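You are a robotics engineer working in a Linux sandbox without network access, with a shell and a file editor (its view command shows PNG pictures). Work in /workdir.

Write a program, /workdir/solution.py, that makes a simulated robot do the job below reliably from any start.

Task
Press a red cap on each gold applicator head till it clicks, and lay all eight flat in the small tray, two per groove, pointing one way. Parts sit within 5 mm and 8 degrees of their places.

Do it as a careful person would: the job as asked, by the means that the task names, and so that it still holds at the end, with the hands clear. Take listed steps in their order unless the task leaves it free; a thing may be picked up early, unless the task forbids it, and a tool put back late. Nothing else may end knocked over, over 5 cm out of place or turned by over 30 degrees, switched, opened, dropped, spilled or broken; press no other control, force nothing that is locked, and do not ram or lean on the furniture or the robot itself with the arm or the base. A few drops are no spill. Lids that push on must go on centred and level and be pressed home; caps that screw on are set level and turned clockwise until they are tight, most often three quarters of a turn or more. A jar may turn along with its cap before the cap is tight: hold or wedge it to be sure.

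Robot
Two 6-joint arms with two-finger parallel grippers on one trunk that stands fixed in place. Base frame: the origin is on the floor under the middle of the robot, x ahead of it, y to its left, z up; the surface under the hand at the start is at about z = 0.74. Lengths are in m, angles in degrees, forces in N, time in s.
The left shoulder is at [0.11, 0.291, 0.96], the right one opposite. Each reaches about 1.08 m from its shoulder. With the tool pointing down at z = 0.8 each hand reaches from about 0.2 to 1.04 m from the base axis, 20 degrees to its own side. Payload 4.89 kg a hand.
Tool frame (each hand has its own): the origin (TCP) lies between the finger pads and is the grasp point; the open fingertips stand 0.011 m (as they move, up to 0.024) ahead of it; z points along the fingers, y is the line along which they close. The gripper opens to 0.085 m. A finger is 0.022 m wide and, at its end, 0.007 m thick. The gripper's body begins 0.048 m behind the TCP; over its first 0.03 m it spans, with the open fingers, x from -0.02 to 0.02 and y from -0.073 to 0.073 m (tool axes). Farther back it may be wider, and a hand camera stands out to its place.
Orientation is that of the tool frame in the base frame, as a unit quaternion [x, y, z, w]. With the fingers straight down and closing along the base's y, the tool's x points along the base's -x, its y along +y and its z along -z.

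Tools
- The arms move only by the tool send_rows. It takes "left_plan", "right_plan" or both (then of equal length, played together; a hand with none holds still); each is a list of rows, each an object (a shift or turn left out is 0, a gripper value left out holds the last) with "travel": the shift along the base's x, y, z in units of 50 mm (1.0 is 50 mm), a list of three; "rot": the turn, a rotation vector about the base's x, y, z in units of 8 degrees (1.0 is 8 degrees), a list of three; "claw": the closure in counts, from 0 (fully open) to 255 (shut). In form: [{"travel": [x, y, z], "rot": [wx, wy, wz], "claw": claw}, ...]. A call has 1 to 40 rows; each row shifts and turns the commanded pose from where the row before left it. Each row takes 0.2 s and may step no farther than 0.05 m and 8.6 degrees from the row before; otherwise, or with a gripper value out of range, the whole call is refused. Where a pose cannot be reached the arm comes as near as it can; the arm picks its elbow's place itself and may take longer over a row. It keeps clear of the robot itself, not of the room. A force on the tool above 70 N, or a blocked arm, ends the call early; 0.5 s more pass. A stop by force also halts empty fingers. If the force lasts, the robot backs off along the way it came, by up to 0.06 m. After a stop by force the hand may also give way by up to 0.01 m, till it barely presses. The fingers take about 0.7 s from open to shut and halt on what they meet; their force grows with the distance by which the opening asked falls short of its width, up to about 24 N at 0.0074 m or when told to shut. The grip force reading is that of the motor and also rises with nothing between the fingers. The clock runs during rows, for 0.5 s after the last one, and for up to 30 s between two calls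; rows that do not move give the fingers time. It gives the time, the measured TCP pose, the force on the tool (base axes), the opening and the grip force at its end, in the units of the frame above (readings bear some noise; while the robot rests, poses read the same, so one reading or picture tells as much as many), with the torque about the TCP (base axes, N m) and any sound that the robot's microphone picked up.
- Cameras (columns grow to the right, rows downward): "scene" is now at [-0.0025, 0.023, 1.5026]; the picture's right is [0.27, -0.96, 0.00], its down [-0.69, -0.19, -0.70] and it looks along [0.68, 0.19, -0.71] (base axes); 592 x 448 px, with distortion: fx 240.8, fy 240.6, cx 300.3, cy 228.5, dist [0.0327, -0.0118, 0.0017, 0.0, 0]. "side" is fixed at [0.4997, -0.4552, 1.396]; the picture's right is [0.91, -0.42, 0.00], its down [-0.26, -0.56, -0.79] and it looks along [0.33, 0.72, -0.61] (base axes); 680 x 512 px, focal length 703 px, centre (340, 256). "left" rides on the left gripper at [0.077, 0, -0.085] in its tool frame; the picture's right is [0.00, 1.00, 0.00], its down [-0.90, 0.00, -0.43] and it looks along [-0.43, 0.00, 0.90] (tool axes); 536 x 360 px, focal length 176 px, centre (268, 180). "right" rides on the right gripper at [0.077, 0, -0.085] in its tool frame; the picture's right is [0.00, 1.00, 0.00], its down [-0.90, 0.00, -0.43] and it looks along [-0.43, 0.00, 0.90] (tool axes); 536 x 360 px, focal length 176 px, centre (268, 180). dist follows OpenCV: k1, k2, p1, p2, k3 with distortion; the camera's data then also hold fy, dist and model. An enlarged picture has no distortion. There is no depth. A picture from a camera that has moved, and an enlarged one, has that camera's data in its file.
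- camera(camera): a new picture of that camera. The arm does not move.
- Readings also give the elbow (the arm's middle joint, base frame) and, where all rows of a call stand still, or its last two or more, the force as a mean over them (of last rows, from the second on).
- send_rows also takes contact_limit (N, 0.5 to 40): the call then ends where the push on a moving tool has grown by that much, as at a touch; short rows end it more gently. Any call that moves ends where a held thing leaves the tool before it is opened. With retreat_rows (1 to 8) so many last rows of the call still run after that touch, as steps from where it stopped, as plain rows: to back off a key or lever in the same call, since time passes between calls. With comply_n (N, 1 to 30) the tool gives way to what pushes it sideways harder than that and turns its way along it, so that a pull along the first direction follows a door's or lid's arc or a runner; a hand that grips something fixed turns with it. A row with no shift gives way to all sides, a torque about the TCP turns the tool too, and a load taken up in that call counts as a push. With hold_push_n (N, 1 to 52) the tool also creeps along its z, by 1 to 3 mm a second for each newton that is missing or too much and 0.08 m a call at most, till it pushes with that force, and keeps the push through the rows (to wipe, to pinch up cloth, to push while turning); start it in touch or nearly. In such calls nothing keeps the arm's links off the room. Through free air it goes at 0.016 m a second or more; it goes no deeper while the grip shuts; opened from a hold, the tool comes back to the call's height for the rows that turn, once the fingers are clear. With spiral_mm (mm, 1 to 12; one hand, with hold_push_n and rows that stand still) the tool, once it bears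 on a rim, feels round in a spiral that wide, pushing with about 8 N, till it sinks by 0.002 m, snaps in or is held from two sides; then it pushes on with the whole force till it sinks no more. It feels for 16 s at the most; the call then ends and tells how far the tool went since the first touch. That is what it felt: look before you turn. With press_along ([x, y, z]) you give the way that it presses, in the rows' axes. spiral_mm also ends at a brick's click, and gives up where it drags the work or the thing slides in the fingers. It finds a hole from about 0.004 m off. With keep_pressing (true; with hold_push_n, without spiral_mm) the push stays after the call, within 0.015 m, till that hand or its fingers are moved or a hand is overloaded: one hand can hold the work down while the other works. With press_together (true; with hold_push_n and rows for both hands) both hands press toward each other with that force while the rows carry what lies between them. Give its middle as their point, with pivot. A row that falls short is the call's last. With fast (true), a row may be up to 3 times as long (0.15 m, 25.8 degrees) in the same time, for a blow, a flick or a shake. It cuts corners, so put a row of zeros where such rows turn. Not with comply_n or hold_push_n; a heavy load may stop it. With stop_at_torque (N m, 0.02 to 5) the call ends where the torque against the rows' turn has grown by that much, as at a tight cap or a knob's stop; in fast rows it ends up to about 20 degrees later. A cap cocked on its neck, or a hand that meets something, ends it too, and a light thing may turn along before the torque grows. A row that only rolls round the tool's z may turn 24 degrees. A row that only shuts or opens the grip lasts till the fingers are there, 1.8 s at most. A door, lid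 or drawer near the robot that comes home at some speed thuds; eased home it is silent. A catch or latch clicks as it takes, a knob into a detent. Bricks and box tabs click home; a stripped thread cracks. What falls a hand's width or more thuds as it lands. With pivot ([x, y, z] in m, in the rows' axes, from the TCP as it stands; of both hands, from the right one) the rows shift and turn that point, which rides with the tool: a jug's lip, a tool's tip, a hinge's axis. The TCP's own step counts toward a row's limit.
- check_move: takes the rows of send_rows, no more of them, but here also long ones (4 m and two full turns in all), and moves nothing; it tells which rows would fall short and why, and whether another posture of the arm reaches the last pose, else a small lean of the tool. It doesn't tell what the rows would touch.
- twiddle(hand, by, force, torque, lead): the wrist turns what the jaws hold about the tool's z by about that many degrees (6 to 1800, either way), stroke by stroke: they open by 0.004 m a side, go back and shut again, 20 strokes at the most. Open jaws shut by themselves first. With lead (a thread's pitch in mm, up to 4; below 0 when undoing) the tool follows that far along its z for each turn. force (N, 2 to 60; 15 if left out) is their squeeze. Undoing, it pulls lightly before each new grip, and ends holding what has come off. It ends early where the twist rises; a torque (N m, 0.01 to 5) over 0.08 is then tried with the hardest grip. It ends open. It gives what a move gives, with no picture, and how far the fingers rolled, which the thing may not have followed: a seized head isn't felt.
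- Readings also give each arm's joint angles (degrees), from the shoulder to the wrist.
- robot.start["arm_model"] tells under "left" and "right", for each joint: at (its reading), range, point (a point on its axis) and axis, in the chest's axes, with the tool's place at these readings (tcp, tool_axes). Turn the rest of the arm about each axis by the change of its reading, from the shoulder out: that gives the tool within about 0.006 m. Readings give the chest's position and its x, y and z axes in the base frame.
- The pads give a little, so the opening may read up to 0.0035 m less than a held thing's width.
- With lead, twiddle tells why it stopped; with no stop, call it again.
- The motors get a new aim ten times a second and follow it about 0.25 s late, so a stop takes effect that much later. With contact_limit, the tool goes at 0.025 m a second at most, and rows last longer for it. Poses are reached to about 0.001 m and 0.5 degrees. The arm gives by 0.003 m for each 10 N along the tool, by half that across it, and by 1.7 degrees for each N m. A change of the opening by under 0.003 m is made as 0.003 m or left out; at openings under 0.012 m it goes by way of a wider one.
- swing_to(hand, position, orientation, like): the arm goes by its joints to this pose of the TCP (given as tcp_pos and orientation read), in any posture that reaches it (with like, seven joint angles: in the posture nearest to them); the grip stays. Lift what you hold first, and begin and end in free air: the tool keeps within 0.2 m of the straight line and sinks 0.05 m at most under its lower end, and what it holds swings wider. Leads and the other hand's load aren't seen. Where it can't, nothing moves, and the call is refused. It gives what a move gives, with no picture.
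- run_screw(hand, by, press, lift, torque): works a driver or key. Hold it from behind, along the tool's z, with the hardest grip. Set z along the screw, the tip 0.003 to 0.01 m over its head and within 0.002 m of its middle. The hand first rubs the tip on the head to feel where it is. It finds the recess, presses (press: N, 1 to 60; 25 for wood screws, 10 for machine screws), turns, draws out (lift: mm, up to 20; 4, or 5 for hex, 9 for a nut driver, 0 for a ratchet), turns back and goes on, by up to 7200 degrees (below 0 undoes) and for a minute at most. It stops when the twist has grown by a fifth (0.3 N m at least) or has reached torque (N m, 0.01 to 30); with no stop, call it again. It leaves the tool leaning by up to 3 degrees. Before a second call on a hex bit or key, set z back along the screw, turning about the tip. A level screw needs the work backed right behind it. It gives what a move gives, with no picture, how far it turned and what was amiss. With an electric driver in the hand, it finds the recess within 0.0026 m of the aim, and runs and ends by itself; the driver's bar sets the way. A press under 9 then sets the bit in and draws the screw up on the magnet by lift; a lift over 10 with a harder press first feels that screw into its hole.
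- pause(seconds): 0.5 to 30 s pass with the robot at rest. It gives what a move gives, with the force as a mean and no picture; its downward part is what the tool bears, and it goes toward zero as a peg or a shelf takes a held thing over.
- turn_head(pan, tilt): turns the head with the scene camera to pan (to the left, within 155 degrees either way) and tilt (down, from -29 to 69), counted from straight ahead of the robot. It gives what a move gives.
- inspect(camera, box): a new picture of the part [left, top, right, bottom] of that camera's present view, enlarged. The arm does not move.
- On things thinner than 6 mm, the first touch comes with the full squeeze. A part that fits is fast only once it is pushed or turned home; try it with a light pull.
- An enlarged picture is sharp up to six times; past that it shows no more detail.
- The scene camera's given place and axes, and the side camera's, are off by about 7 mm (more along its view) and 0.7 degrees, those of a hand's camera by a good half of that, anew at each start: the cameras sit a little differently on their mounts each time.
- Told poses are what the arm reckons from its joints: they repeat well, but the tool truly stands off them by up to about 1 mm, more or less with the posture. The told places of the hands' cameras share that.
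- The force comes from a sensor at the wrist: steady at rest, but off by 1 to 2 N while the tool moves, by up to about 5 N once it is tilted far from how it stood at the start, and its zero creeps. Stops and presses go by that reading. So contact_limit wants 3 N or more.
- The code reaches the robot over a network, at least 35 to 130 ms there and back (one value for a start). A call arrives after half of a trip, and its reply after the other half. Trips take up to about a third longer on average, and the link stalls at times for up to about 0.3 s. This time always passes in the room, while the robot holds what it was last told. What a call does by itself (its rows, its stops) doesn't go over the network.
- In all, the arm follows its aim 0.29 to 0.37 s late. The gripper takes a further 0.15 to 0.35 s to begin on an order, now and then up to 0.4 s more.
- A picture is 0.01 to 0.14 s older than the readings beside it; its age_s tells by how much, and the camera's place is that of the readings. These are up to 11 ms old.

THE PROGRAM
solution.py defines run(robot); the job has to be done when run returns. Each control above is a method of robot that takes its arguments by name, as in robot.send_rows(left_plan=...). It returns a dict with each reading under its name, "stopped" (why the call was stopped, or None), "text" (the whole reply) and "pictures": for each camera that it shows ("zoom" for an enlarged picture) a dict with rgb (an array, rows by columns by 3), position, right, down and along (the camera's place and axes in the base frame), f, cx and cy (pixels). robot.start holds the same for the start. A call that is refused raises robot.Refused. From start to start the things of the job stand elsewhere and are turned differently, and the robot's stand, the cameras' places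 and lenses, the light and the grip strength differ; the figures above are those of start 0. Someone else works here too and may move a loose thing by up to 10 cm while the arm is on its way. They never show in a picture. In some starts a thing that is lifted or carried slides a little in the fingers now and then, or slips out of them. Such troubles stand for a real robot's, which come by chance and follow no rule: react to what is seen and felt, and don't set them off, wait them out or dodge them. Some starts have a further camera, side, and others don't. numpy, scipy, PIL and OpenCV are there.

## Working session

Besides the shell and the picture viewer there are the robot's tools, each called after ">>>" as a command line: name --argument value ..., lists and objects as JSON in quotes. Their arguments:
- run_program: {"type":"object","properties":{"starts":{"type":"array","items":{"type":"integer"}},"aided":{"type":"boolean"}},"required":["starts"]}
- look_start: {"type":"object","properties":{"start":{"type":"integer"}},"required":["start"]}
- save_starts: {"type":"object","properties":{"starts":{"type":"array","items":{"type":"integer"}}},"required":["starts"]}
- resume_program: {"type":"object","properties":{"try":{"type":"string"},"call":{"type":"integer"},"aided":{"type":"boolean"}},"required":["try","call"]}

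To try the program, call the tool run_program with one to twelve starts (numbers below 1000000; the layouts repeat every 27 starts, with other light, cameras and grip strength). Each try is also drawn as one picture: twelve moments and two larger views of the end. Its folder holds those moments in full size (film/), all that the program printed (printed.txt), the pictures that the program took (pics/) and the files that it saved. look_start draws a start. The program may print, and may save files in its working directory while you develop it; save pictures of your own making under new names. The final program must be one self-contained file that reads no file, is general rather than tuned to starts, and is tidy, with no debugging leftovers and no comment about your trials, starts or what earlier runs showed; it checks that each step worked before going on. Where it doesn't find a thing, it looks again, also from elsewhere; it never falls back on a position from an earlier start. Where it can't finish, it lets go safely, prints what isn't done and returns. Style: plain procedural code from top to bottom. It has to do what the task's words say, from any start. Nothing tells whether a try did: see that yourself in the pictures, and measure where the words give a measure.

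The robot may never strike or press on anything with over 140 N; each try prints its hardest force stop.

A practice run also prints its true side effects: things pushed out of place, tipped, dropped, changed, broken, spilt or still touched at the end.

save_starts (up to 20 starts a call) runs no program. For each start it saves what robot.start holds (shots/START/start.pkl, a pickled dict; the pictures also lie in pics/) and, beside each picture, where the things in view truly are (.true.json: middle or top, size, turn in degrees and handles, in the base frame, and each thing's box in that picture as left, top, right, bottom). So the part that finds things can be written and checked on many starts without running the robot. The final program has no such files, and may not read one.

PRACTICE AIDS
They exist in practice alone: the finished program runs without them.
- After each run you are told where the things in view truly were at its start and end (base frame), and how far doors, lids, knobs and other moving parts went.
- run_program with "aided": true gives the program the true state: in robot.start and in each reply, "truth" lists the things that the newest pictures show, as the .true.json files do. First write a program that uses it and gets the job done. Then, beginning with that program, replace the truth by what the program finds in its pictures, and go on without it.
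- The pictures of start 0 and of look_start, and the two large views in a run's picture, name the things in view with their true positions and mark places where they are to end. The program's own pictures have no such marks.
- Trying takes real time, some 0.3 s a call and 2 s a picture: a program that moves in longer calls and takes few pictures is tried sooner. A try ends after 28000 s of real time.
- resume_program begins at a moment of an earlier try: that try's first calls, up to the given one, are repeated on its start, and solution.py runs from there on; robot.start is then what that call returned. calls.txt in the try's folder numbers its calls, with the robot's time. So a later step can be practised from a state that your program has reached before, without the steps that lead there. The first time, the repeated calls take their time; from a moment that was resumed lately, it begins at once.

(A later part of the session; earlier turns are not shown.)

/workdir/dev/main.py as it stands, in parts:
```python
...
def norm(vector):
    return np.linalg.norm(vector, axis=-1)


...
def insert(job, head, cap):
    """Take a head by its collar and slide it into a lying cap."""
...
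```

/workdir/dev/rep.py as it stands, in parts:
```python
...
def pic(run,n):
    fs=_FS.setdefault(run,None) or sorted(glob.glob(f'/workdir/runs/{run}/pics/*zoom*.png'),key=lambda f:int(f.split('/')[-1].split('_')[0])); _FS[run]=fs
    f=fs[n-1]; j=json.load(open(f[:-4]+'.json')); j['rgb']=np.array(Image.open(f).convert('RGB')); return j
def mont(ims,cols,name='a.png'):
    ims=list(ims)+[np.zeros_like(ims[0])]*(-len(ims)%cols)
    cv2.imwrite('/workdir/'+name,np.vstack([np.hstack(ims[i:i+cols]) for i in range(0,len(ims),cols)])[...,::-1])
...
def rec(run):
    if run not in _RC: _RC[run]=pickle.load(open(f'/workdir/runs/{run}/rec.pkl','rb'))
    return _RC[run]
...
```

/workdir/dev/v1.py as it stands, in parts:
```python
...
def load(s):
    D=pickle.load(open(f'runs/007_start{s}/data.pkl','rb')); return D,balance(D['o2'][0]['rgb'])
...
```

>>> run_program --starts '[892,894,896,898,900,902,904,906,908,909,911,912]'

```text
start 892: the program ran to its end; ended at 751 s after 348 calls; force stops 0; side effects: none; picture: runs/045_start892/film.png
truly, at the start (base frame, m): small grooved tray middle [0.796, 0.13, 0.747], turned -90.0 degrees; gold applicator head middle [0.86, 0.276, 0.747], turned -42.0 degrees; gold applicator head middle [0.793, -0.028, 0.747], turned 170.0 degrees; gold applicator head middle [0.66, 0.001, 0.747], turned 161.0 degrees; gold applicator head middle [0.912, -0.115, 0.747], turned -130.0 degrees; gold applicator head middle [0.77, 0.399, 0.747], turned 35.0 degrees; gold applicator head middle [0.708, 0.278, 0.747], turned 93.0 degrees; gold applicator head middle [0.849, 0.373, 0.747], turned -17.0 degrees; gold applicator head middle [0.76, 0.255, 0.747], turned -92.0 degrees; red cap middle [0.877, 0.157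, 0.752], turned 0.0 degrees; red cap middle [0.877, 0.103, 0.752], turned 0.0 degrees; red cap middle [0.823, 0.158, 0.752], turned 0.0 degrees; red cap middle [0.823, 0.1, 0.752], turned 0.0 degrees; red cap middle [0.769, 0.159, 0.752], turned 0.0 degrees; red cap middle [0.769, 0.102, 0.752], turned 0.0 degrees; red cap middle [0.715, 0.157, 0.752], turned 0.0 degrees
truly, at the end (base frame, m): small grooved tray middle [0.796, 0.132, 0.747], turned -90.0 degrees; gold applicator head middle [0.769, 0.161, 0.752], turned 0.0 degrees; gold applicator head middle [0.877, 0.162, 0.752], turned 0.0 degrees; gold applicator head middle [0.823, 0.161, 0.752], turned 0.0 degrees; gold applicator head middle [0.715, 0.108, 0.752], turned 0.0 degrees; gold applicator head middle [0.877, 0.109, 0.752], turned 0.0 degrees; gold applicator head middle [0.715, 0.161, 0.752], turned 0.0 degrees; gold applicator head middle [0.769, 0.108, 0.752], turned 0.0 degrees; gold applicator head middle [0.823, 0.108, 0.752], turned 0.0 degrees; red cap middle [0.877, 0.101, 0.752], turned 0.0 degrees; red cap middle [0.877, 0.155, 0.752], turned 0.0 degrees; red cap middle [0.823, 0.101, 0.752], turned 0.0 degrees; red cap middle [0.823, 0.154, 0.752], turned 0.0 degrees; red cap middle [0.769, 0.101, 0.752], turned 0.0 degrees; red cap middle [0.769, 0.154, 0.752], turned 0.0 degrees; red cap middle [0.715, 0.101, 0.752], turned 0.0 degrees
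All eight heads are capped and lie in the tray.

start 894: the program ran to its end; ended at 779 s after 346 calls; force stops 0; side effects: none; picture: runs/045_start894/film.png
truly, at the start (base frame, m): small grooved tray middle [0.716, 0.162, 0.747], turned -88.0 degrees; gold applicator head middle [0.626, 0.356, 0.747], turned 134.0 degrees; gold applicator head middle [0.571, -0.009, 0.747], turned 8.0 degrees; gold applicator head middle [0.594, 0.283, 0.747], turned 48.0 degrees; gold applicator head middle [0.754, 0.041, 0.747], turned 104.0 degrees; gold applicator head middle [0.727, 0.384, 0.747], turned -104.0 degrees; gold applicator head middle [0.736, -0.094, 0.747], turned 137.0 degrees; gold applicator head middle [0.81, 0.303, 0.747], turned -38.0 degrees; gold applicator head middle [0.842, -0.066, 0.747], turned 15.0 degrees; red cap middle [0.796, 0.193, 0.752], turned 2.0 degrees; red cap middle [0.798, 0.138, 0.752], turned 2.0 degrees; red cap middle [0.742, 0.191, 0.752], turned 2.0 degrees; red cap middle [0.745, 0.133, 0.752], turned 2.0 degrees; red cap middle [0.688, 0.19, 0.752], turned 2.0 degrees; red cap middle [0.69, 0.134, 0.752], turned 2.0 degrees; red cap middle [0.634, 0.186, 0.752], turned 2.0 degrees
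truly, at the end (base frame, m): small grooved tray middle [0.716, 0.166, 0.747], turned -88.0 degrees; gold applicator head middle [0.69, 0.141, 0.752], turned 2.0 degrees; gold applicator head middle [0.688, 0.194, 0.752], turned 2.0 degrees; gold applicator head middle [0.634, 0.192, 0.752], turned 2.0 degrees; gold applicator head middle [0.796, 0.199, 0.752], turned 2.0 degrees; gold applicator head middle [0.744, 0.144, 0.752], turned 2.0 degrees; gold applicator head middle [0.742, 0.197, 0.752], turned 2.0 degrees; gold applicator head middle [0.798, 0.147, 0.752], turned 2.0 degrees; gold applicator head middle [0.636, 0.139, 0.752], turned 2.0 degrees; red cap middle [0.798, 0.14, 0.752], turned 2.0 degrees; red cap middle [0.796, 0.192, 0.752], turned 2.0 degrees; red cap middle [0.744, 0.137, 0.752], turned 2.0 degrees; red cap middle [0.742, 0.19, 0.752], turned 2.0 degrees; red cap middle [0.69, 0.134, 0.752], turned 2.0 degrees; red cap middle [0.688, 0.187, 0.752], turned 2.0 degrees; red cap middle [0.636, 0.132, 0.752], turned 2.0 degrees
All eight heads are capped and lie in the tray.

start 896: the program ran to its end; ended at 723 s after 356 calls; force stops 0; side effects: none; picture: runs/045_start896/film.png
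truly, at the start (base frame, m): small grooved tray middle [0.746, 0.18, 0.747], turned -90.0 degrees; gold applicator head middle [0.875, -0.003, 0.747], turned 41.0 degrees; gold applicator head middle [0.689, -0.057, 0.747], turned -161.0 degrees; gold applicator head middle [0.616, 0.029, 0.747], turned -147.0 degrees; gold applicator head middle [0.862, 0.317, 0.747], turned -33.0 degrees; gold applicator head middle [0.805, 0.426, 0.747], turned 137.0 degrees; gold applicator head middle [0.907, 0.185, 0.747], turned 140.0 degrees; gold applicator head middle [0.789, 0.497, 0.747], turned -106.0 degrees; gold applicator head middle [0.703, 0.068, 0.747], turned -177.0 degrees; red cap middle [0.827, 0.207, 0.752], turned 0.0 degrees; red cap middle [0.827, 0.153, 0.752], turned 0.0 degrees; red cap middle [0.773, 0.208, 0.752], turned 0.0 degrees; red cap middle [0.773, 0.15, 0.752], turned 0.0 degrees; red cap middle [0.719, 0.209, 0.752], turned 0.0 degrees; red cap middle [0.719, 0.152, 0.752], turned 0.0 degrees; red cap middle [0.665, 0.207, 0.752], turned 0.0 degrees
truly, at the end (base frame, m): small grooved tray middle [0.746, 0.183, 0.747], turned -90.0 degrees; gold applicator head middle [0.827, 0.213, 0.752], turned 0.0 degrees; gold applicator head middle [0.665, 0.213, 0.752], turned 0.0 degrees; gold applicator head middle [0.719, 0.212, 0.752], turned 0.0 degrees; gold applicator head middle [0.827, 0.16, 0.752], turned 0.0 degrees; gold applicator head middle [0.773, 0.159, 0.752], turned 0.0 degrees; gold applicator head middle [0.665, 0.159, 0.752], turned 0.0 degrees; gold applicator head middle [0.719, 0.159, 0.752], turned 0.0 degrees; gold applicator head middle [0.773, 0.212, 0.752], turned 0.0 degrees; red cap middle [0.827, 0.153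, 0.752], turned 0.0 degrees; red cap middle [0.827, 0.206, 0.752], turned 0.0 degrees; red cap middle [0.773, 0.152, 0.752], turned 0.0 degrees; red cap middle [0.773, 0.204, 0.752], turned 0.0 degrees; red cap middle [0.719, 0.151, 0.752], turned 0.0 degrees; red cap middle [0.719, 0.205, 0.752], turned 0.0 degrees; red cap middle [0.665, 0.152, 0.752], turned 0.0 degrees
All eight heads are capped and lie in the tray.

start 898: the program ran to its end; ended at 820 s after 396 calls; force stops 0; side effects: none; picture: runs/045_start898/film.png
truly, at the start (base frame, m): small grooved tray middle [0.802, 0.133, 0.747], turned -102.0 degrees; gold applicator head middle [0.728, 0.319, 0.747], turned -20.0 degrees; gold applicator head middle [0.825, -0.064, 0.747], turned -65.0 degrees; gold applicator head middle [0.659, 0.408, 0.747], turned -163.0 degrees; gold applicator head middle [0.981, 0.223, 0.747], turned 36.0 degrees; gold applicator head middle [0.925, 0.309, 0.747], turned -49.0 degrees; gold applicator head middle [0.971, 0.121, 0.747], turned 162.0 degrees; gold applicator head middle [0.815, 0.279, 0.747], turned 30.0 degrees; gold applicator head middle [0.763, 0.0, 0.747], turned 87.0 degrees; red cap middle [0.887, 0.143, 0.752], turned -12.0 degrees; red cap middle [0.876, 0.09, 0.752], turned -12.0 degrees; red cap middle [0.834, 0.154, 0.752], turned -12.0 degrees; red cap middle [0.822, 0.098, 0.752], turned -12.0 degrees; red cap middle [0.782, 0.167, 0.752], turned -12.0 degrees; red cap middle [0.77, 0.112, 0.752], turned -12.0 degrees; red cap middle [0.728, 0.176, 0.752], turned -12.0 degrees
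truly, at the end (base frame, m): small grooved tray middle [0.801, 0.128, 0.747], turned -102.0 degrees; gold applicator head middle [0.78, 0.16, 0.752], turned -12.0 degrees; gold applicator head middle [0.834, 0.151, 0.752], turned -12.0 degrees; gold applicator head middle [0.728, 0.174, 0.752], turned -12.0 degrees; gold applicator head middle [0.77, 0.111, 0.752], turned -12.0 degrees; gold applicator head middle [0.823, 0.099, 0.752], turned -12.0 degrees; gold applicator head middle [0.717, 0.123, 0.752], turned -12.0 degrees; gold applicator head middle [0.875, 0.087, 0.752], turned -12.0 degrees; gold applicator head middle [0.886, 0.139, 0.752], turned -12.0 degrees; red cap middle [0.874, 0.08, 0.752], turned -12.0 degrees; red cap middle [0.885, 0.132, 0.752], turned -12.0 degrees; red cap middle [0.821, 0.092, 0.752], turned -12.0 degrees; red cap middle [0.832, 0.144, 0.752], turned -12.0 degrees; red cap middle [0.768, 0.104, 0.752], turned -12.0 degrees; red cap middle [0.779, 0.153, 0.752], turned -12.0 degrees; red cap middle [0.716, 0.116, 0.752], turned -12.0 degrees
Hitch: a head is not where it was
Hitch: a head is not where it was
All eight heads are capped and lie in the tray.

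start 900: the program ran to its end; ended at 705 s after 342 calls; force stops 0; side effects: none; picture: runs/045_start900/film.png
truly, at the start (base frame, m): small grooved tray middle [0.858, 0.218, 0.747], turned -105.0 degrees; gold applicator head middle [0.886, 0.412, 0.747], turned 161.0 degrees; gold applicator head middle [0.774, 0.065, 0.747], turned 4.0 degrees; gold applicator head middle [0.994, 0.433, 0.747], turned 142.0 degrees; gold applicator head middle [0.852, 0.349, 0.747], turned -89.0 degrees; gold applicator head middle [0.928, 0.517, 0.747], turned 67.0 degrees; gold applicator head middle [0.803, -0.005, 0.747], turned -139.0 degrees; gold applicator head middle [0.728, 0.401, 0.747], turned -5.0 degrees; gold applicator head middle [0.889, 0.015, 0.747], turned 32.0 degrees; red cap middle [0.943, 0.223, 0.752], turned -15.0 degrees; red cap middle [0.929, 0.171, 0.752], turned -15.0 degrees; red cap middle [0.891, 0.238, 0.752], turned -15.0 degrees; red cap middle [0.876, 0.182, 0.752], turned -15.0 degrees; red cap middle [0.839, 0.253, 0.752], turned -15.0 degrees; red cap middle [0.825, 0.199, 0.752], turned -15.0 degrees; red cap middle [0.787, 0.265, 0.752], turned -15.0 degrees
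truly, at the end (base frame, m): small grooved tray middle [0.859, 0.223, 0.747], turned -104.0 degrees; gold applicator head middle [0.893, 0.246, 0.752], turned -14.0 degrees; gold applicator head middle [0.827, 0.207, 0.752], turned -14.0 degrees; gold applicator head middle [0.84, 0.257, 0.752], turned -14.0 degrees; gold applicator head middle [0.931, 0.18, 0.752], turned -14.0 degrees; gold applicator head middle [0.879, 0.194, 0.752], turned -14.0 degrees; gold applicator head middle [0.787, 0.271, 0.752], turned -14.0 degrees; gold applicator head middle [0.944, 0.231, 0.752], turned -14.0 degrees; gold applicator head middle [0.775, 0.221, 0.752], turned -14.0 degrees; red cap middle [0.93, 0.173, 0.752], turned -14.0 degrees; red cap middle [0.943, 0.225, 0.752], turned -14.0 degrees; red cap middle [0.878, 0.187, 0.752], turned -14.0 degrees; red cap middle [0.891, 0.239, 0.752], turned -14.0 degrees; red cap middle [0.825, 0.2, 0.752], turned -14.0 degrees; red cap middle [0.838, 0.25, 0.752], turned -14.0 degrees; red cap middle [0.773, 0.214, 0.752], turned -14.0 degrees
All eight heads are capped and lie in the tray.

start 902: the program ran to its end; ended at 736 s after 346 calls; force stops 0; side effects: none; picture: runs/045_start902/film.png
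truly, at the start (base frame, m): small grooved tray middle [0.446, 0.18, 0.747], turned -90.0 degrees; gold applicator head middle [0.399, 0.375, 0.747], turned -110.0 degrees; gold applicator head middle [0.283, 0.298, 0.747], turned 42.0 degrees; gold applicator head middle [0.293, 0.067, 0.747], turned -26.0 degrees; gold applicator head middle [0.283, 0.175, 0.747], turned -26.0 degrees; gold applicator head middle [0.631, 0.208, 0.747], turned 17.0 degrees; gold applicator head middle [0.616, 0.34, 0.747], turned -32.0 degrees; gold applicator head middle [0.409, 0.3, 0.747], turned -159.0 degrees; gold applicator head middle [0.403, 0.051, 0.747], turned -57.0 degrees; red cap middle [0.527, 0.207, 0.752], turned 0.0 degrees; red cap middle [0.527, 0.153, 0.752], turned 0.0 degrees; red cap middle [0.473, 0.208, 0.752], turned 0.0 degrees; red cap middle [0.473, 0.15, 0.752], turned 0.0 degrees; red cap middle [0.419, 0.209, 0.752], turned 0.0 degrees; red cap middle [0.419, 0.152, 0.752], turned 0.0 degrees; red cap middle [0.365, 0.207, 0.752], turned 0.0 degrees
truly, at the end (base frame, m): small grooved tray middle [0.447, 0.184, 0.747], turned -90.0 degrees; gold applicator head middle [0.419, 0.16, 0.752], turned 0.0 degrees; gold applicator head middle [0.366, 0.214, 0.752], turned 0.0 degrees; gold applicator head middle [0.474, 0.214, 0.752], turned 0.0 degrees; gold applicator head middle [0.42, 0.214, 0.752], turned 0.0 degrees; gold applicator head middle [0.366, 0.162, 0.752], turned 0.0 degrees; gold applicator head middle [0.528, 0.161, 0.752], turned 0.0 degrees; gold applicator head middle [0.474, 0.161, 0.752], turned 0.0 degrees; gold applicator head middle [0.528, 0.213, 0.752], turned 0.0 degrees; red cap middle [0.527, 0.153, 0.752],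 turned 0.0 degrees; red cap middle [0.528, 0.206, 0.752], turned 0.0 degrees; red cap middle [0.473, 0.154, 0.752], turned 0.0 degrees; red cap middle [0.474, 0.207, 0.752], turned 0.0 degrees; red cap middle [0.419, 0.153, 0.752], turned 0.0 degrees; red cap middle [0.42, 0.207, 0.752], turned 0.0 degrees; red cap middle [0.365, 0.155, 0.752], turned 0.0 degrees
All eight heads are capped and lie in the tray.

start 904: the program ran to its end; ended at 700 s after 344 calls; force stops 0; side effects: none; picture: runs/045_start904/film.png
truly, at the start (base frame, m): small grooved tray middle [0.796, 0.28, 0.747], turned -90.0 degrees; gold applicator head middle [0.632, 0.28, 0.747], turned -141.0 degrees; gold applicator head middle [0.739, 0.486, 0.747], turned 111.0 degrees; gold applicator head middle [0.642, 0.507, 0.747], turned -79.0 degrees; gold applicator head middle [0.742, 0.403, 0.747], turned 168.0 degrees; gold applicator head middle [0.65, 0.437, 0.747], turned 132.0 degrees; gold applicator head middle [0.816, 0.137, 0.747], turned -117.0 degrees; gold applicator head middle [0.934, 0.17, 0.747], turned -139.0 degrees; gold applicator head middle [0.959, 0.243, 0.747], turned 160.0 degrees; red cap middle [0.877, 0.307, 0.752], turned 0.0 degrees; red cap middle [0.877, 0.253, 0.752], turned 0.0 degrees; red cap middle [0.823, 0.308, 0.752], turned 0.0 degrees; red cap middle [0.823, 0.25, 0.752], turned 0.0 degrees; red cap middle [0.769, 0.309, 0.752], turned 0.0 degrees; red cap middle [0.769, 0.252, 0.752], turned 0.0 degrees; red cap middle [0.715, 0.307, 0.752], turned 0.0 degrees
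truly, at the end (base frame, m): small grooved tray middle [0.796, 0.278, 0.747], turned -90.0 degrees; gold applicator head middle [0.715, 0.307, 0.752], turned 0.0 degrees; gold applicator head middle [0.877, 0.255, 0.752], turned 0.0 degrees; gold applicator head middle [0.769, 0.255, 0.752], turned 0.0 degrees; gold applicator head middle [0.877, 0.307, 0.752], turned 0.0 degrees; gold applicator head middle [0.823, 0.253, 0.752], turned 0.0 degrees; gold applicator head middle [0.823, 0.307, 0.752], turned 0.0 degrees; gold applicator head middle [0.769, 0.307, 0.752], turned 0.0 degrees; gold applicator head middle [0.715, 0.256, 0.752], turned 0.0 degrees; red cap middle [0.877, 0.248, 0.752], turned 0.0 degrees; red cap middle [0.877, 0.299, 0.752], turned 0.0 degrees; red cap middle [0.823, 0.246, 0.752], turned 0.0 degrees; red cap middle [0.823, 0.3, 0.752], turned 0.0 degrees; red cap middle [0.769, 0.248, 0.752], turned 0.0 degrees; red cap middle [0.769, 0.3, 0.752], turned 0.0 degrees; red cap middle [0.715, 0.249, 0.752], turned 0.0 degrees
All eight heads are capped and lie in the tray.

start 906: the program ran to its end; ended at 692 s after 338 calls; force stops 0; side effects: none; picture: runs/045_start906/film.png
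truly, at the start (base frame, m): small grooved tray middle [0.709, 0.186, 0.747], turned -87.0 degrees; gold applicator head middle [0.619, 0.337, 0.747], turned 104.0 degrees; gold applicator head middle [0.808, 0.024, 0.747], turned 61.0 degrees; gold applicator head middle [0.637, 0.457, 0.747], turned 174.0 degrees; gold applicator head middle [0.544, 0.074, 0.747], turned -162.0 degrees; gold applicator head middle [0.837, 0.362, 0.747], turned -52.0 degrees; gold applicator head middle [0.87, 0.177, 0.747], turned 75.0 degrees; gold applicator head middle [0.548, 0.289, 0.747], turned -75.0 degrees; gold applicator head middle [0.552, 0.162, 0.747], turned -21.0 degrees; red cap middle [0.788, 0.218, 0.752], turned 3.0 degrees; red cap middle [0.792, 0.164, 0.752], turned 3.0 degrees; red cap middle [0.735, 0.215, 0.752], turned 3.0 degrees; red cap middle [0.738, 0.158, 0.752], turned 3.0 degrees; red cap middle [0.681, 0.213, 0.752], turned 3.0 degrees; red cap middle [0.684, 0.157, 0.752], turned 3.0 degrees; red cap middle [0.627, 0.208, 0.752], turned 3.0 degrees
truly, at the end (base frame, m): small grooved tray middle [0.709, 0.191, 0.747], turned -86.0 degrees; gold applicator head middle [0.737, 0.169, 0.752], turned 4.0 degrees; gold applicator head middle [0.734, 0.222, 0.752], turned 4.0 degrees; gold applicator head middle [0.683, 0.165, 0.752], turned 4.0 degrees; gold applicator head middle [0.68, 0.218, 0.752], turned 4.0 degrees; gold applicator head middle [0.787, 0.227, 0.752], turned 4.0 degrees; gold applicator head middle [0.791, 0.173, 0.752], turned 4.0 degrees; gold applicator head middle [0.629, 0.163, 0.752], turned 4.0 degrees; gold applicator head middle [0.626, 0.214, 0.752], turned 4.0 degrees; red cap middle [0.791, 0.166, 0.752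], turned 4.0 degrees; red cap middle [0.788, 0.22, 0.752], turned 4.0 degrees; red cap middle [0.738, 0.162, 0.752], turned 4.0 degrees; red cap middle [0.734, 0.215, 0.752], turned 4.0 degrees; red cap middle [0.684, 0.158, 0.752], turned 4.0 degrees; red cap middle [0.68, 0.211, 0.752], turned 4.0 degrees; red cap middle [0.63, 0.156, 0.752], turned 4.0 degrees
All eight heads are capped and lie in the tray.

start 908: the program ran to its end; ended at 730 s after 356 calls; force stops 0; side effects: none; picture: runs/045_start908/film.png
truly, at the start (base frame, m): small grooved tray middle [0.846, 0.18, 0.747], turned -90.0 degrees; gold applicator head middle [0.688, 0.347, 0.747], turned -93.0 degrees; gold applicator head middle [0.815, 0.053, 0.747], turned 10.0 degrees; gold applicator head middle [0.694, 0.071, 0.747], turned -118.0 degrees; gold applicator head middle [0.687, 0.157, 0.747], turned 100.0 degrees; gold applicator head middle [0.79, 0.324, 0.747], turned 134.0 degrees; gold applicator head middle [0.955, 0.017, 0.747], turned 98.0 degrees; gold applicator head middle [1.006, 0.176, 0.747], turned -64.0 degrees; gold applicator head middle [1.014, 0.325, 0.747], turned 111.0 degrees; red cap middle [0.927, 0.207, 0.752], turned 0.0 degrees; red cap middle [0.927, 0.153, 0.752], turned 0.0 degrees; red cap middle [0.873, 0.208, 0.752], turned 0.0 degrees; red cap middle [0.873, 0.15, 0.752], turned 0.0 degrees; red cap middle [0.819, 0.209, 0.752], turned 0.0 degrees; red cap middle [0.819, 0.152, 0.752], turned 0.0 degrees; red cap middle [0.765, 0.207, 0.752], turned 0.0 degrees
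truly, at the end (base frame, m): small grooved tray middle [0.846, 0.178, 0.747], turned -90.0 degrees; gold applicator head middle [0.927, 0.156, 0.752], turned 0.0 degrees; gold applicator head middle [0.819, 0.207, 0.752], turned 0.0 degrees; gold applicator head middle [0.765, 0.207, 0.752], turned 0.0 degrees; gold applicator head middle [0.873, 0.155, 0.752], turned 0.0 degrees; gold applicator head middle [0.927, 0.208, 0.752], turned 0.0 degrees; gold applicator head middle [0.765, 0.155, 0.752], turned 0.0 degrees; gold applicator head middle [0.819, 0.154, 0.752], turned 0.0 degrees; gold applicator head middle [0.873, 0.208, 0.752], turned 0.0 degrees; red cap middle [0.927, 0.149, 0.752], turned 0.0 degrees; red cap middle [0.927, 0.201, 0.752], turned 0.0 degrees; red cap middle [0.873, 0.147, 0.752], turned 0.0 degrees; red cap middle [0.873, 0.2, 0.752], turned 0.0 degrees; red cap middle [0.819, 0.147, 0.752], turned 0.0 degrees; red cap middle [0.819, 0.2, 0.752], turned 0.0 degrees; red cap middle [0.765, 0.148, 0.752], turned 0.0 degrees
All eight heads are capped and lie in the tray.

start 909: the program ran to its end; ended at 748 s after 339 calls; force stops 0; side effects: none; picture: runs/045_start909/film.png
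truly, at the start (base frame, m): small grooved tray middle [0.755, 0.162, 0.747], turned -92.0 degrees; gold applicator head middle [0.909, 0.149, 0.747], turned 164.0 degrees; gold applicator head middle [0.686, 0.028, 0.747], turned 92.0 degrees; gold applicator head middle [0.752, 0.388, 0.747], turned 90.0 degrees; gold applicator head middle [0.62, 0.026, 0.747], turned 63.0 degrees; gold applicator head middle [0.825, 0.289, 0.747], turned 80.0 degrees; gold applicator head middle [0.828, 0.012, 0.747], turned -19.0 degrees; gold applicator head middle [0.754, 0.316, 0.747], turned -126.0 degrees; gold applicator head middle [0.751, 0.031, 0.747], turned -4.0 degrees; red cap middle [0.837, 0.186, 0.752], turned -2.0 degrees; red cap middle [0.835, 0.132, 0.752], turned -2.0 degrees; red cap middle [0.783, 0.189, 0.752], turned -2.0 degrees; red cap middle [0.781, 0.131, 0.752], turned -2.0 degrees; red cap middle [0.729, 0.191, 0.752], turned -2.0 degrees; red cap middle [0.727, 0.135, 0.752], turned -2.0 degrees; red cap middle [0.675, 0.191, 0.752], turned -2.0 degrees
truly, at the end (base frame, m): small grooved tray middle [0.755, 0.161, 0.747], turned -92.0 degrees; gold applicator head middle [0.673, 0.14, 0.752], turned -2.0 degrees; gold applicator head middle [0.729, 0.191, 0.752], turned -2.0 degrees; gold applicator head middle [0.727, 0.138, 0.752], turned -2.0 degrees; gold applicator head middle [0.675, 0.192, 0.752], turned -2.0 degrees; gold applicator head middle [0.835, 0.133, 0.752], turned -2.0 degrees; gold applicator head middle [0.783, 0.19, 0.752], turned -2.0 degrees; gold applicator head middle [0.781, 0.136, 0.752], turned -2.0 degrees; gold applicator head middle [0.837, 0.187, 0.752], turned -2.0 degrees; red cap middle [0.835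, 0.126, 0.752], turned -2.0 degrees; red cap middle [0.837, 0.18, 0.752], turned -2.0 degrees; red cap middle [0.781, 0.129, 0.752], turned -2.0 degrees; red cap middle [0.783, 0.183, 0.752], turned -2.0 degrees; red cap middle [0.727, 0.131, 0.752], turned -2.0 degrees; red cap middle [0.729, 0.184, 0.752], turned -2.0 degrees; red cap middle [0.673, 0.133, 0.752], turned -2.0 degrees
All eight heads are capped and lie in the tray.

start 911: the program ran to its end; ended at 694 s after 344 calls; force stops 0; side effects: none; picture: runs/045_start911/film.png
truly, at the start (base frame, m): small grooved tray middle [0.746, 0.18, 0.747], turned -90.0 degrees; gold applicator head middle [0.933, 0.424, 0.747], turned 154.0 degrees; gold applicator head middle [0.904, 0.067, 0.747], turned -98.0 degrees; gold applicator head middle [0.751, 0.035, 0.747], turned -43.0 degrees; gold applicator head middle [0.771, 0.29, 0.747], turned -17.0 degrees; gold applicator head middle [0.923, 0.243, 0.747], turned -111.0 degrees; gold applicator head middle [0.68, 0.34, 0.747], turned 114.0 degrees; gold applicator head middle [0.889, 0.35, 0.747], turned 8.0 degrees; gold applicator head middle [0.67, 0.001, 0.747], turned -17.0 degrees; red cap middle [0.827, 0.207, 0.752], turned 0.0 degrees; red cap middle [0.827, 0.153, 0.752], turned 0.0 degrees; red cap middle [0.773, 0.208, 0.752], turned 0.0 degrees; red cap middle [0.773, 0.15, 0.752], turned 0.0 degrees; red cap middle [0.719, 0.209, 0.752], turned 0.0 degrees; red cap middle [0.719, 0.152, 0.752], turned 0.0 degrees; red cap middle [0.665, 0.207, 0.752], turned 0.0 degrees
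truly, at the end (base frame, m): small grooved tray middle [0.745, 0.182, 0.747], turned -90.0 degrees; gold applicator head middle [0.664, 0.158, 0.752], turned 0.0 degrees; gold applicator head middle [0.718, 0.212, 0.752], turned 0.0 degrees; gold applicator head middle [0.826, 0.211, 0.752], turned 0.0 degrees; gold applicator head middle [0.772, 0.159, 0.752], turned 0.0 degrees; gold applicator head middle [0.664, 0.212, 0.753], turned 0.0 degrees; gold applicator head middle [0.718, 0.159, 0.752], turned 0.0 degrees; gold applicator head middle [0.826, 0.159, 0.752], turned 0.0 degrees; gold applicator head middle [0.772, 0.212, 0.752], turned 0.0 degrees; red cap middle [0.826, 0.152, 0.752], turned 0.0 degrees; red cap middle [0.826, 0.204, 0.752], turned 0.0 degrees; red cap middle [0.772, 0.152, 0.752], turned 0.0 degrees; red cap middle [0.772, 0.205, 0.752], turned 0.0 degrees; red cap middle [0.718, 0.152, 0.752], turned 0.0 degrees; red cap middle [0.718, 0.205, 0.752], turned 0.0 degrees; red cap middle [0.664, 0.151, 0.752], turned 0.0 degrees
All eight heads are capped and lie in the tray.

start 912: the program ran to its end; ended at 727 s after 345 calls; force stops 0; side effects: none; picture: runs/045_start912/film.png
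truly, at the start (base frame, m): small grooved tray middle [0.707, 0.242, 0.747], turned -92.0 degrees; gold applicator head middle [0.744, 0.515, 0.747], turned 102.0 degrees; gold applicator head middle [0.819, 0.117, 0.747], turned -151.0 degrees; gold applicator head middle [0.649, 0.431, 0.747], turned 154.0 degrees; gold applicator head middle [0.61, -0.055, 0.747], turned 104.0 degrees; gold applicator head middle [0.686, 0.119, 0.747], turned 10.0 degrees; gold applicator head middle [0.722, 0.382, 0.747], turned -99.0 degrees; gold applicator head middle [0.901, 0.261, 0.747], turned -130.0 degrees; gold applicator head middle [0.747, 0.082, 0.747], turned -115.0 degrees; red cap middle [0.789, 0.267, 0.752], turned -2.0 degrees; red cap middle [0.787, 0.213, 0.752], turned -2.0 degrees; red cap middle [0.735, 0.269, 0.752], turned -2.0 degrees; red cap middle [0.733, 0.211, 0.752], turned -2.0 degrees; red cap middle [0.681, 0.271, 0.752], turned -2.0 degrees; red cap middle [0.679, 0.215, 0.752], turned -2.0 degrees; red cap middle [0.627, 0.271, 0.752], turned -2.0 degrees
truly, at the end (base frame, m): small grooved tray middle [0.706, 0.24, 0.747], turned -92.0 degrees; gold applicator head middle [0.624, 0.219, 0.752], turned -2.0 degrees; gold applicator head middle [0.786, 0.215, 0.752], turned -2.0 degrees; gold applicator head middle [0.678, 0.218, 0.752], turned -2.0 degrees; gold applicator head middle [0.626, 0.272, 0.752], turned -2.0 degrees; gold applicator head middle [0.68, 0.271, 0.752], turned -2.0 degrees; gold applicator head middle [0.732, 0.216, 0.752], turned -2.0 degrees; gold applicator head middle [0.788, 0.268, 0.752], turned -2.0 degrees; gold applicator head middle [0.734, 0.268, 0.752], turned -2.0 degrees; red cap middle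 [0.786, 0.207, 0.752], turned -2.0 degrees; red cap middle [0.788, 0.261, 0.752], turned -2.0 degrees; red cap middle [0.732, 0.208, 0.752], turned -2.0 degrees; red cap middle [0.734, 0.261, 0.752], turned -2.0 degrees; red cap middle [0.678, 0.21, 0.752], turned -2.0 degrees; red cap middle [0.68, 0.264, 0.752], turned -2.0 degrees; red cap middle [0.624, 0.212, 0.752], turned -2.0 degrees
All eight heads are capped and lie in the tray.
```

```bash
cd /workdir && awk '{printf "%s:%d%s ", $1,$2,substr($4,1,1)}' runs/045_start898/calls.txt | fold -w 200; echo; python3 - <<'E'
import sys; sys.path.insert(0,'dev')
from rep import *
for run in ('032_start519','032_start635','032_start662'):
    last=None; out=[]
    for r in rec(run):
        T=[t for t in (r['truth'] or []) if 'tray' in t['name']]
        if not T: continue
        c=np.array(T[0]['centre'])*1000
        if last is not None and norm(c-last)>0.5: out.append('%d %s/%s %s'%(r['n'],lw,r['who'],(c-last)[:2].round()))
        last=c; lw=r['who']
    print(run,out)
E
grep -vE "^ *[0-9.]* p[0-9]*        " runs/032_start519/log.txt | sed -n 5,62p | cut -c1-150
```

```text
1:2s 2:4s 3:4i 4:8s 5:12s 6:14s 7:16s 8:16i 9:18s 10:18i 11:21s 12:21i 13:24s 14:24i 15:27s 16:27i 17:32s 18:32i 19:34s 20:34i 21:37s 22:37i 23:39s 24:39i 25:39i 26:46i 27:46i 28:47i 29:47i 30:50s 31:
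50i 32:50i 33:54s 34:54i 35:58s 36:58i 37:62s 38:63s 39:66s 40:70s 41:71s 42:72s 43:76s 44:76i 45:80s 46:80i 47:84s 48:86s 49:95s 50:96s 51:96i 52:96i 53:100s 54:101s 55:104s 56:106s 57:109s 58:110i 5
9:111s 60:115s 61:121s 62:122s 63:125s 64:125i 65:128s 66:129s 67:132s 68:135s 69:137s 70:138s 71:142s 72:142i 73:145s 74:147s 75:150s 76:150i 77:151i 78:154s 79:155s 80:157s 81:157i 82:159s 83:159i 8
4:165s 85:165i 86:168s 87:170s 88:172s 89:172i 90:173i 91:177s 92:178s 93:181s 94:182s 95:191s 96:191i 97:192s 98:196s 99:202s 100:203s 101:212s 102:212i 103:215s 104:217s 105:220s 106:220i 107:220i 1
08:224s 109:225s 110:226s 111:226i 112:230s 113:230i 114:232s 115:234s 116:236s 117:241s 118:245s 119:246s 120:247s 121:251s 122:251i 123:253s 124:253i 125:257s 126:259s 127:265s 128:265i 129:266i 130
:270s 131:271s 132:274s 133:276s 134:279s 135:280i 136:283s 137:289s 138:290s 139:294s 140:294i 141:297s 142:298s 143:301s 144:305s 145:306s 146:307s 147:310s 148:310i 149:314s 150:316s 151:321s 152:3
21i 153:321i 154:324s 155:326s 156:328s 157:328i 158:330s 159:330i 160:334s 161:334i 162:338s 163:340s 164:343s 165:343i 166:343i 167:347s 168:348s 169:352s 170:353s 171:357s 172:357i 173:361s 174:367
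s 175:368s 176:372s 177:372i 178:376s 179:378s 180:381s 181:381i 182:381i 183:384s 184:386s 185:388s 186:388i 187:391s 188:391i 189:393s 190:396s 191:397s 192:400s 193:403s 194:404s 195:406s 196:410s 
197:410i 198:412s 199:412i 200:415s 201:417s 202:420s 203:420i 204:420i 205:424s 206:425s 207:428s 208:430s 209:434s 210:434i 211:438s 212:443s 213:445s 214:447s 215:447i 216:450s 217:452s 218:455s 21
9:458s 220:459s 221:461s 222:464s 223:464i 224:468s 225:470s 226:472s 227:472i 228:472i 229:476s 230:477s 231:479s 232:479i 233:481s 234:481i 235:483s 236:483i 237:487s 238:489s 239:492s 240:492i 241:
493i 242:496s 243:498s 244:501s 245:502s 246:506s 247:507i 248:510s 249:516s 250:517s 251:522s 252:522i 253:525s 254:527s 255:530s 256:530i 257:530i 258:534s 259:535s 260:536s 261:537i 262:540s 263:54
0i 264:542s 265:545s 266:546s 267:548s 268:552s 269:553s 270:554s 271:558s 272:558i 273:560s 274:560i 275:564s 276:566s 277:571s 278:571i 279:572i 280:575s 281:577s 282:580s 283:581s 284:586s 285:586i
 286:589s 287:595s 288:596s 289:599s 290:599i 291:602s 292:603s 293:606s 294:609s 295:610s 296:612s 297:615s 298:615i 299:619s 300:621s 301:623s 302:623i 303:624i 304:627s 305:628s 306:630s 307:630i 3
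08:632s 309:632i 310:635s 311:635i 312:638s 313:641s 314:643s 315:646s 316:653s 317:653i 318:656s 319:656i 320:657i 321:658i 322:658i 323:661s 324:661i 325:664s 326:664i 327:668s 328:668i 329:671s 330
:671i 331:673s 332:676s 333:677s 334:681s 335:687s 336:687i 337:693s 338:696s 339:697s 340:701s 341:707s 342:707i 343:711s 344:711i 345:711i 346:712i 347:715s 348:715i 349:718s 350:718i 351:722s 352:7
22i 353:725s 354:725i 355:729s 356:731s 357:739s 358:743s 359:744s 360:745s 361:752s 362:752i 363:753s 364:757s 365:759s 366:762s 367:762i 368:762i 369:766s 370:768s 371:771s 372:772s 373:776s 374:776
i 375:780s 376:785s 377:787s 378:791s 379:791i 380:794s 381:796s 382:799s 383:799i 384:799i 385:803s 386:804s 387:805s 388:805i 389:811s 390:811i 391:812i 392:815s 393:815i 394:819s 395:819i 396:820s 
032_start519 ['22 examine/examine [ 0. -1.]', '42 examine/examine [ 0. -1.]', '62 examine/examine [-1.  0.]']
032_start635 ['70 examine/examine [ 0. -1.]', '83 examine/examine [1. 0.]']
032_start662 ['28 examine/examine [0. 1.]', '62 examine/examine [0. 1.]', '87 examine/examine [0. 1.]']
  53.8 p020 SURVEY tray[844.8 228.8 739.3] yaw 0.1 up 1.00 out 0.0 err 0.16 wall [  0. 100.] 0.684 {'head': 8, 'cap': 8, 'pair': 0} cpu 8.6
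  53.8 p020 MOVE_ASIDE cap[925.8 202.6 751.3] yaw -90.0 up 1.00 out 0.0 err 0.14 groove
  58.1 p021   examine cap[927.1 202.7 751.3] yaw -90.1 up 1.00 out 0.0 err 0.43 groove moved [1.3 0.1 0. ] 0.1   TRUE-est [-0.1  0.3  0.7] dyaw 0.1 ti
  58.1 p021   grasp cost 17.1 open 47.5 lean [-0. -5.] roll 5 room 51 q7 5.7
  61.3 p021    descend missing 0.2 err [ 0.2 -0.2  0.2] F [0.2, -0.6, 0.5]
  63.2 p021    gap asked 36.5 got 42.4 force 39.4
  70.7 p021    descend missing 2.9 err [ 0.1 -0.1  2.9] F [-0.1, -0.3, 0.9]
  72.0 p021    gap asked 54.4 got 54.1 force 0.0
  72.0 p021   put cap[772.  372.  748.3] yaw -59.9 up 1.00 out 0.0 err 0.43
  72.0 p021 CHECK_CAP cap[772.  372.  748.3] yaw -59.9 up 1.00 out 0.0 err 0.43 table
  75.9 p022   examine cap[770.6 371.7 748.3] yaw -59.8 up 1.00 out 0.0 err 0.15 table moved [-1.4 -0.3  0. ] 0.1 mouth  TRUE-est [ 1.4 -0.7  0.7] dyaw
  75.9 p022 INSERT head[823.4 425.1 746.1] yaw -123.5 up 0.99 out 0.0 err 0.18 table
  78.8 p023   examine head[823.9 426.  746.1] yaw -123.2 up 0.99 out 0.0 err 0.10 table moved [0.4 0.9 0. ] 0.3   TRUE-est [1.1 0.  0.9] dyaw 0.2 tilt
  78.8 p023   grasp cost 0.4 open 45.0 lean [ 4.2 -2.7] roll 46 room 54 q7 45.5
  82.3 p023    descend missing 0.2 err [-0.1 -0.6  0.2] F [-0.5, -0.5, 0.4]
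  83.8 p023    gap asked 25.5 got 30.7 force 34.1
  87.1 p024   hold head slide [-0.5 -0.6 -0. ] turn [-0. -0.  0.] errs [0.08, 0.08]  TRUE-est [0.3 0.4 0. ] dyaw -0.4 tilt 90 (est 90)
  87.1 p025   examine cap[771.  371.2 748.3] yaw -59.6 up 1.00 out 0.0 err 0.15 table moved [ 0.4 -0.4  0. ] 0.2 mouth  TRUE-est [ 1.  -0.2  0.7] dyaw
  92.0 p025    descend missing 4.7 err [0.6 0.4 4.7] F [-0.2, -0.3, 0.5]
  96.8 p025    gap asked 40.7 got 40.8 force 0.1
  96.8 p025 SQUEEZE pair[771.6 370.3 748.3] yaw -59.6 up 1.00 out 4.0 err inf table
 100.7 p026   examine pair[772.7 367.9 748.3] yaw -59.0 up 1.00 out 7.6 err 0.16 table moved [ 1.1 -2.4  0. ] 0.5   TRUE-est [ 0.3 -0.2  0.7] dyaw 0.0
 100.7 p026   grasp cost 0.0 open 71.6 lean [ 0. -0.] roll 24 room 56 q7 23.6
 102.4 p026    gap asked 71.6 got 72.0 force 0.0
 105.9 p026    descend missing 0.0 err [ 0.3 -0.   0. ] F [-0.5, -0.5, 0.2]
 111.6 p026    send None ['heard: snap']
 111.6 p026    gap asked 0.0 got 50.4 force 39.4
 112.8 p026    gap asked 62.4 got 62.4 force 0.0
 112.8 p026 MOVE_ASIDE cap[925.7 257.  751.3] yaw -90.0 up 1.00 out 0.0 err 0.13 groove
 115.6 p027   examine cap[926.4 256.2 751.3] yaw -89.8 up 1.00 out 0.0 err 0.32 groove moved [ 0.7 -0.8  0. ] 0.2   TRUE-est [0.6 0.8 0.7] dyaw -0.2 t
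 115.6 p027   grasp cost 6.0 open 56.0 lean [ 0. -0.] roll 2 room 40 q7 1.8
 118.7 p027    descend missing -0.2 err [ 0.5 -0.1 -0.2] F [-0.2, -0.4, 0.4]
 120.6 p027    gap asked 36.5 got 42.4 force 38.9
 127.6 p027    descend missing 2.9 err [-0.3 -0.   2.9] F [-0.1, -0.6, 0.7]
 128.8 p027    gap asked 54.4 got 54.1 force 0.1
 128.8 p027   put cap[844.  372.  748.3] yaw -89.5 up 1.00 out 0.0 err 0.32
 128.8 p027 LAY pair[772.7 367.9 748.3] yaw -59.0 up 1.00 out 0.0 err 0.16 table
 131.7 p028   examine pair[772.6 367.7 748.3] yaw -59.2 up 1.00 out 0.0 err 0.15 table moved [-0.1 -0.2  0. ] 0.1   TRUE-est [1.3 0.8 0.7] dyaw 0.2 ti
 131.7 p028   grasp cost 0.0 open 45.0 lean [ 0. -0.] roll -66 room 65 q7 -65.6
 135.3 p028    descend missing -0.1 err [-0.5  0.  -0.1] F [-0.1, -0.6, 0.1]
 137.3 p028    gap asked 25.5 got 31.2 force 35.0
 140.0 p029   tray tray[844.5 228.4 739.3] yaw 0.1 up 1.00 out 0.0 err 0.34 moved [-0.3 -0.5  0. ] 0.05  TRUE-est [1.5 0.6 7.7] dyaw -0.1 tilt 0 (est 
 140.0 p030   hold pair slide [ 0.3 -1.2 -0. ] turn [-0.  0.  0.] errs [0.22, 0.15]  TRUE-est [0.7 0.8 1.3] dyaw -0.2 tilt 90 (est 90)
 143.7 p030    descend missing 0.3 err [0.1 0.5 0.3] F [0.5, 0.0, -0.1]
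 145.0 p030    gap asked 39.2 got 38.7 force 0.1
 146.4 p031   examine pair[925.4 254.6 751.3] yaw -90.0 up 1.00 out 0.0 err 0.29 placed moved [-0.  -0.2  0. ] 0.2   TRUE-est [0.6 1.4 1.7] dyaw 0.0 t
 146.4 p031 CHECK_CAP cap[844.  372.  748.3] yaw -89.5 up 1.00 out 0.0 err 0.32 table
 148.4 p032   examine cap[843.6 371.1 748.3] yaw -89.6 up 1.00 out 0.0 err 0.08 table moved [-0.4 -0.9  0. ] 0.0 mouth  TRUE-est [1.4 0.9 0.7] dyaw -0
 148.4 p032 INSERT head[905.2 392.4 746.1] yaw -126.0 up 0.99 out 0.0 err 0.17 table
 153.0 p033   examine head[905.6 393.3 746.1] yaw -126.0 up 0.99 out 0.0 err 0.11 table moved [0.4 0.8 0. ] 0.0   TRUE-est [1.4 0.7 0.9] dyaw -0.0 til
 153.0 p033   grasp cost 0.4 open 45.0 lean [ 4.  -2.9] roll 47 room 54 q7 47.0
 156.6 p033    descend missing 1.1 err [0.2 0.4 1.1] F [0.0, -0.8, 0.7]
 158.6 p033    gap asked 25.5 got 31.2 force 38.6
 161.3 p034   hold head slide [ 0.5 -0.1 -0. ] turn [-0.  0.  0.] errs [0.16, 0.13]  TRUE-est [0.7 0.3 0.9] dyaw 0.8 tilt 90 (est 90)
 161.3 p035   examine cap[843.7 371.3 748.3] yaw -89.5 up 1.00 out 0.0 err 0.12 table moved [0.1 0.2 0. ] 0.1 mouth  TRUE-est [1.3 0.7 0.7] dyaw -0.5 
 166.8 p035    descend missing 4.4 err [0.8 0.2 4.4] F [-0.2, -0.3, 0.5]
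 171.8 p035    gap asked 41.2 got 40.8 force 0.1
 171.8 p035 SQUEEZE pair[843.7 369.  748.3] yaw -89.5 up 1.00 out 4.0 err inf table
```

```bash
cd /workdir && python3 - <<'E'
import sys; sys.path.insert(0,'dev')
from rep import *
L=[l.split() for l in open('runs/045_start898/calls.txt')]
ins=[int(l[0]) for l in L if l[3]=='inspect']
ims=[]
for c in (311,317,319,320,321,322,328,330,336,342,344,354):
    p=pic('045_start898',ins.index(c)+1); im=cv2.resize(p['rgb'],(420,282)); cv2.putText(im,str(c),(5,20),0,0.7,(255,255,0),2); ims.append(im)
mont(ims,3)
E
ls runs/045_start906/film; python3 -c "
import json;d=json.load(open('/workdir/shots/0/pics/000_side.true.json'));print(d if not isinstance(d,list) else d[:3])" | cut -c1-900
```

```text
00_0s.png
01_24s.png
02_63s.png
03_91s.png
04_117s.png
05_153s.png
06_219s.png
07_282s.png
08_350s.png
09_437s.png
10_613s.png
11_692s.png
{'time_s': 0.0, 'things': [{'name': 'small grooved tray', 'centre': [0.672, 0.23, 0.747], 'size': [0.141, 0.227, 0.014], 'yaw': -89.0, 'tilt': 0, 'foot_top_z': [0.74, 0.754], 'box': [147, 267, 340, 389]}, {'name': 'gold applicator head', 'centre': [0.768, 0.378, 0.747], 'size': [0.031, 0.018, 0.044], 'yaw': 66.0, 'tilt': 99, 'foot_top_z': [0.735, 0.759], 'box': [256, 234, 286, 251]}, {'name': 'gold applicator head', 'centre': [0.592, 0.114, 0.747], 'size': [0.031, 0.018, 0.044], 'yaw': 163.0, 'tilt': 99, 'foot_top_z': [0.735, 0.759], 'box': [196, 390, 223, 422]}, {'name': 'gold applicator head', 'centre': [0.599, 0.386, 0.747], 'size': [0.031, 0.018, 0.044], 'yaw': 157.0, 'tilt': 99, 'foot_top_z': [0.735, 0.759], 'box': [147, 263, 167, 283]}, {'name': 'gold applicator head', 'centre': [0.877, 0.15, 0.747], 'size': [0.031, 0.018, 0.044], 'yaw': 109.0, 'tilt': 99, 'foot_top_z': [0.735, 0.7
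```

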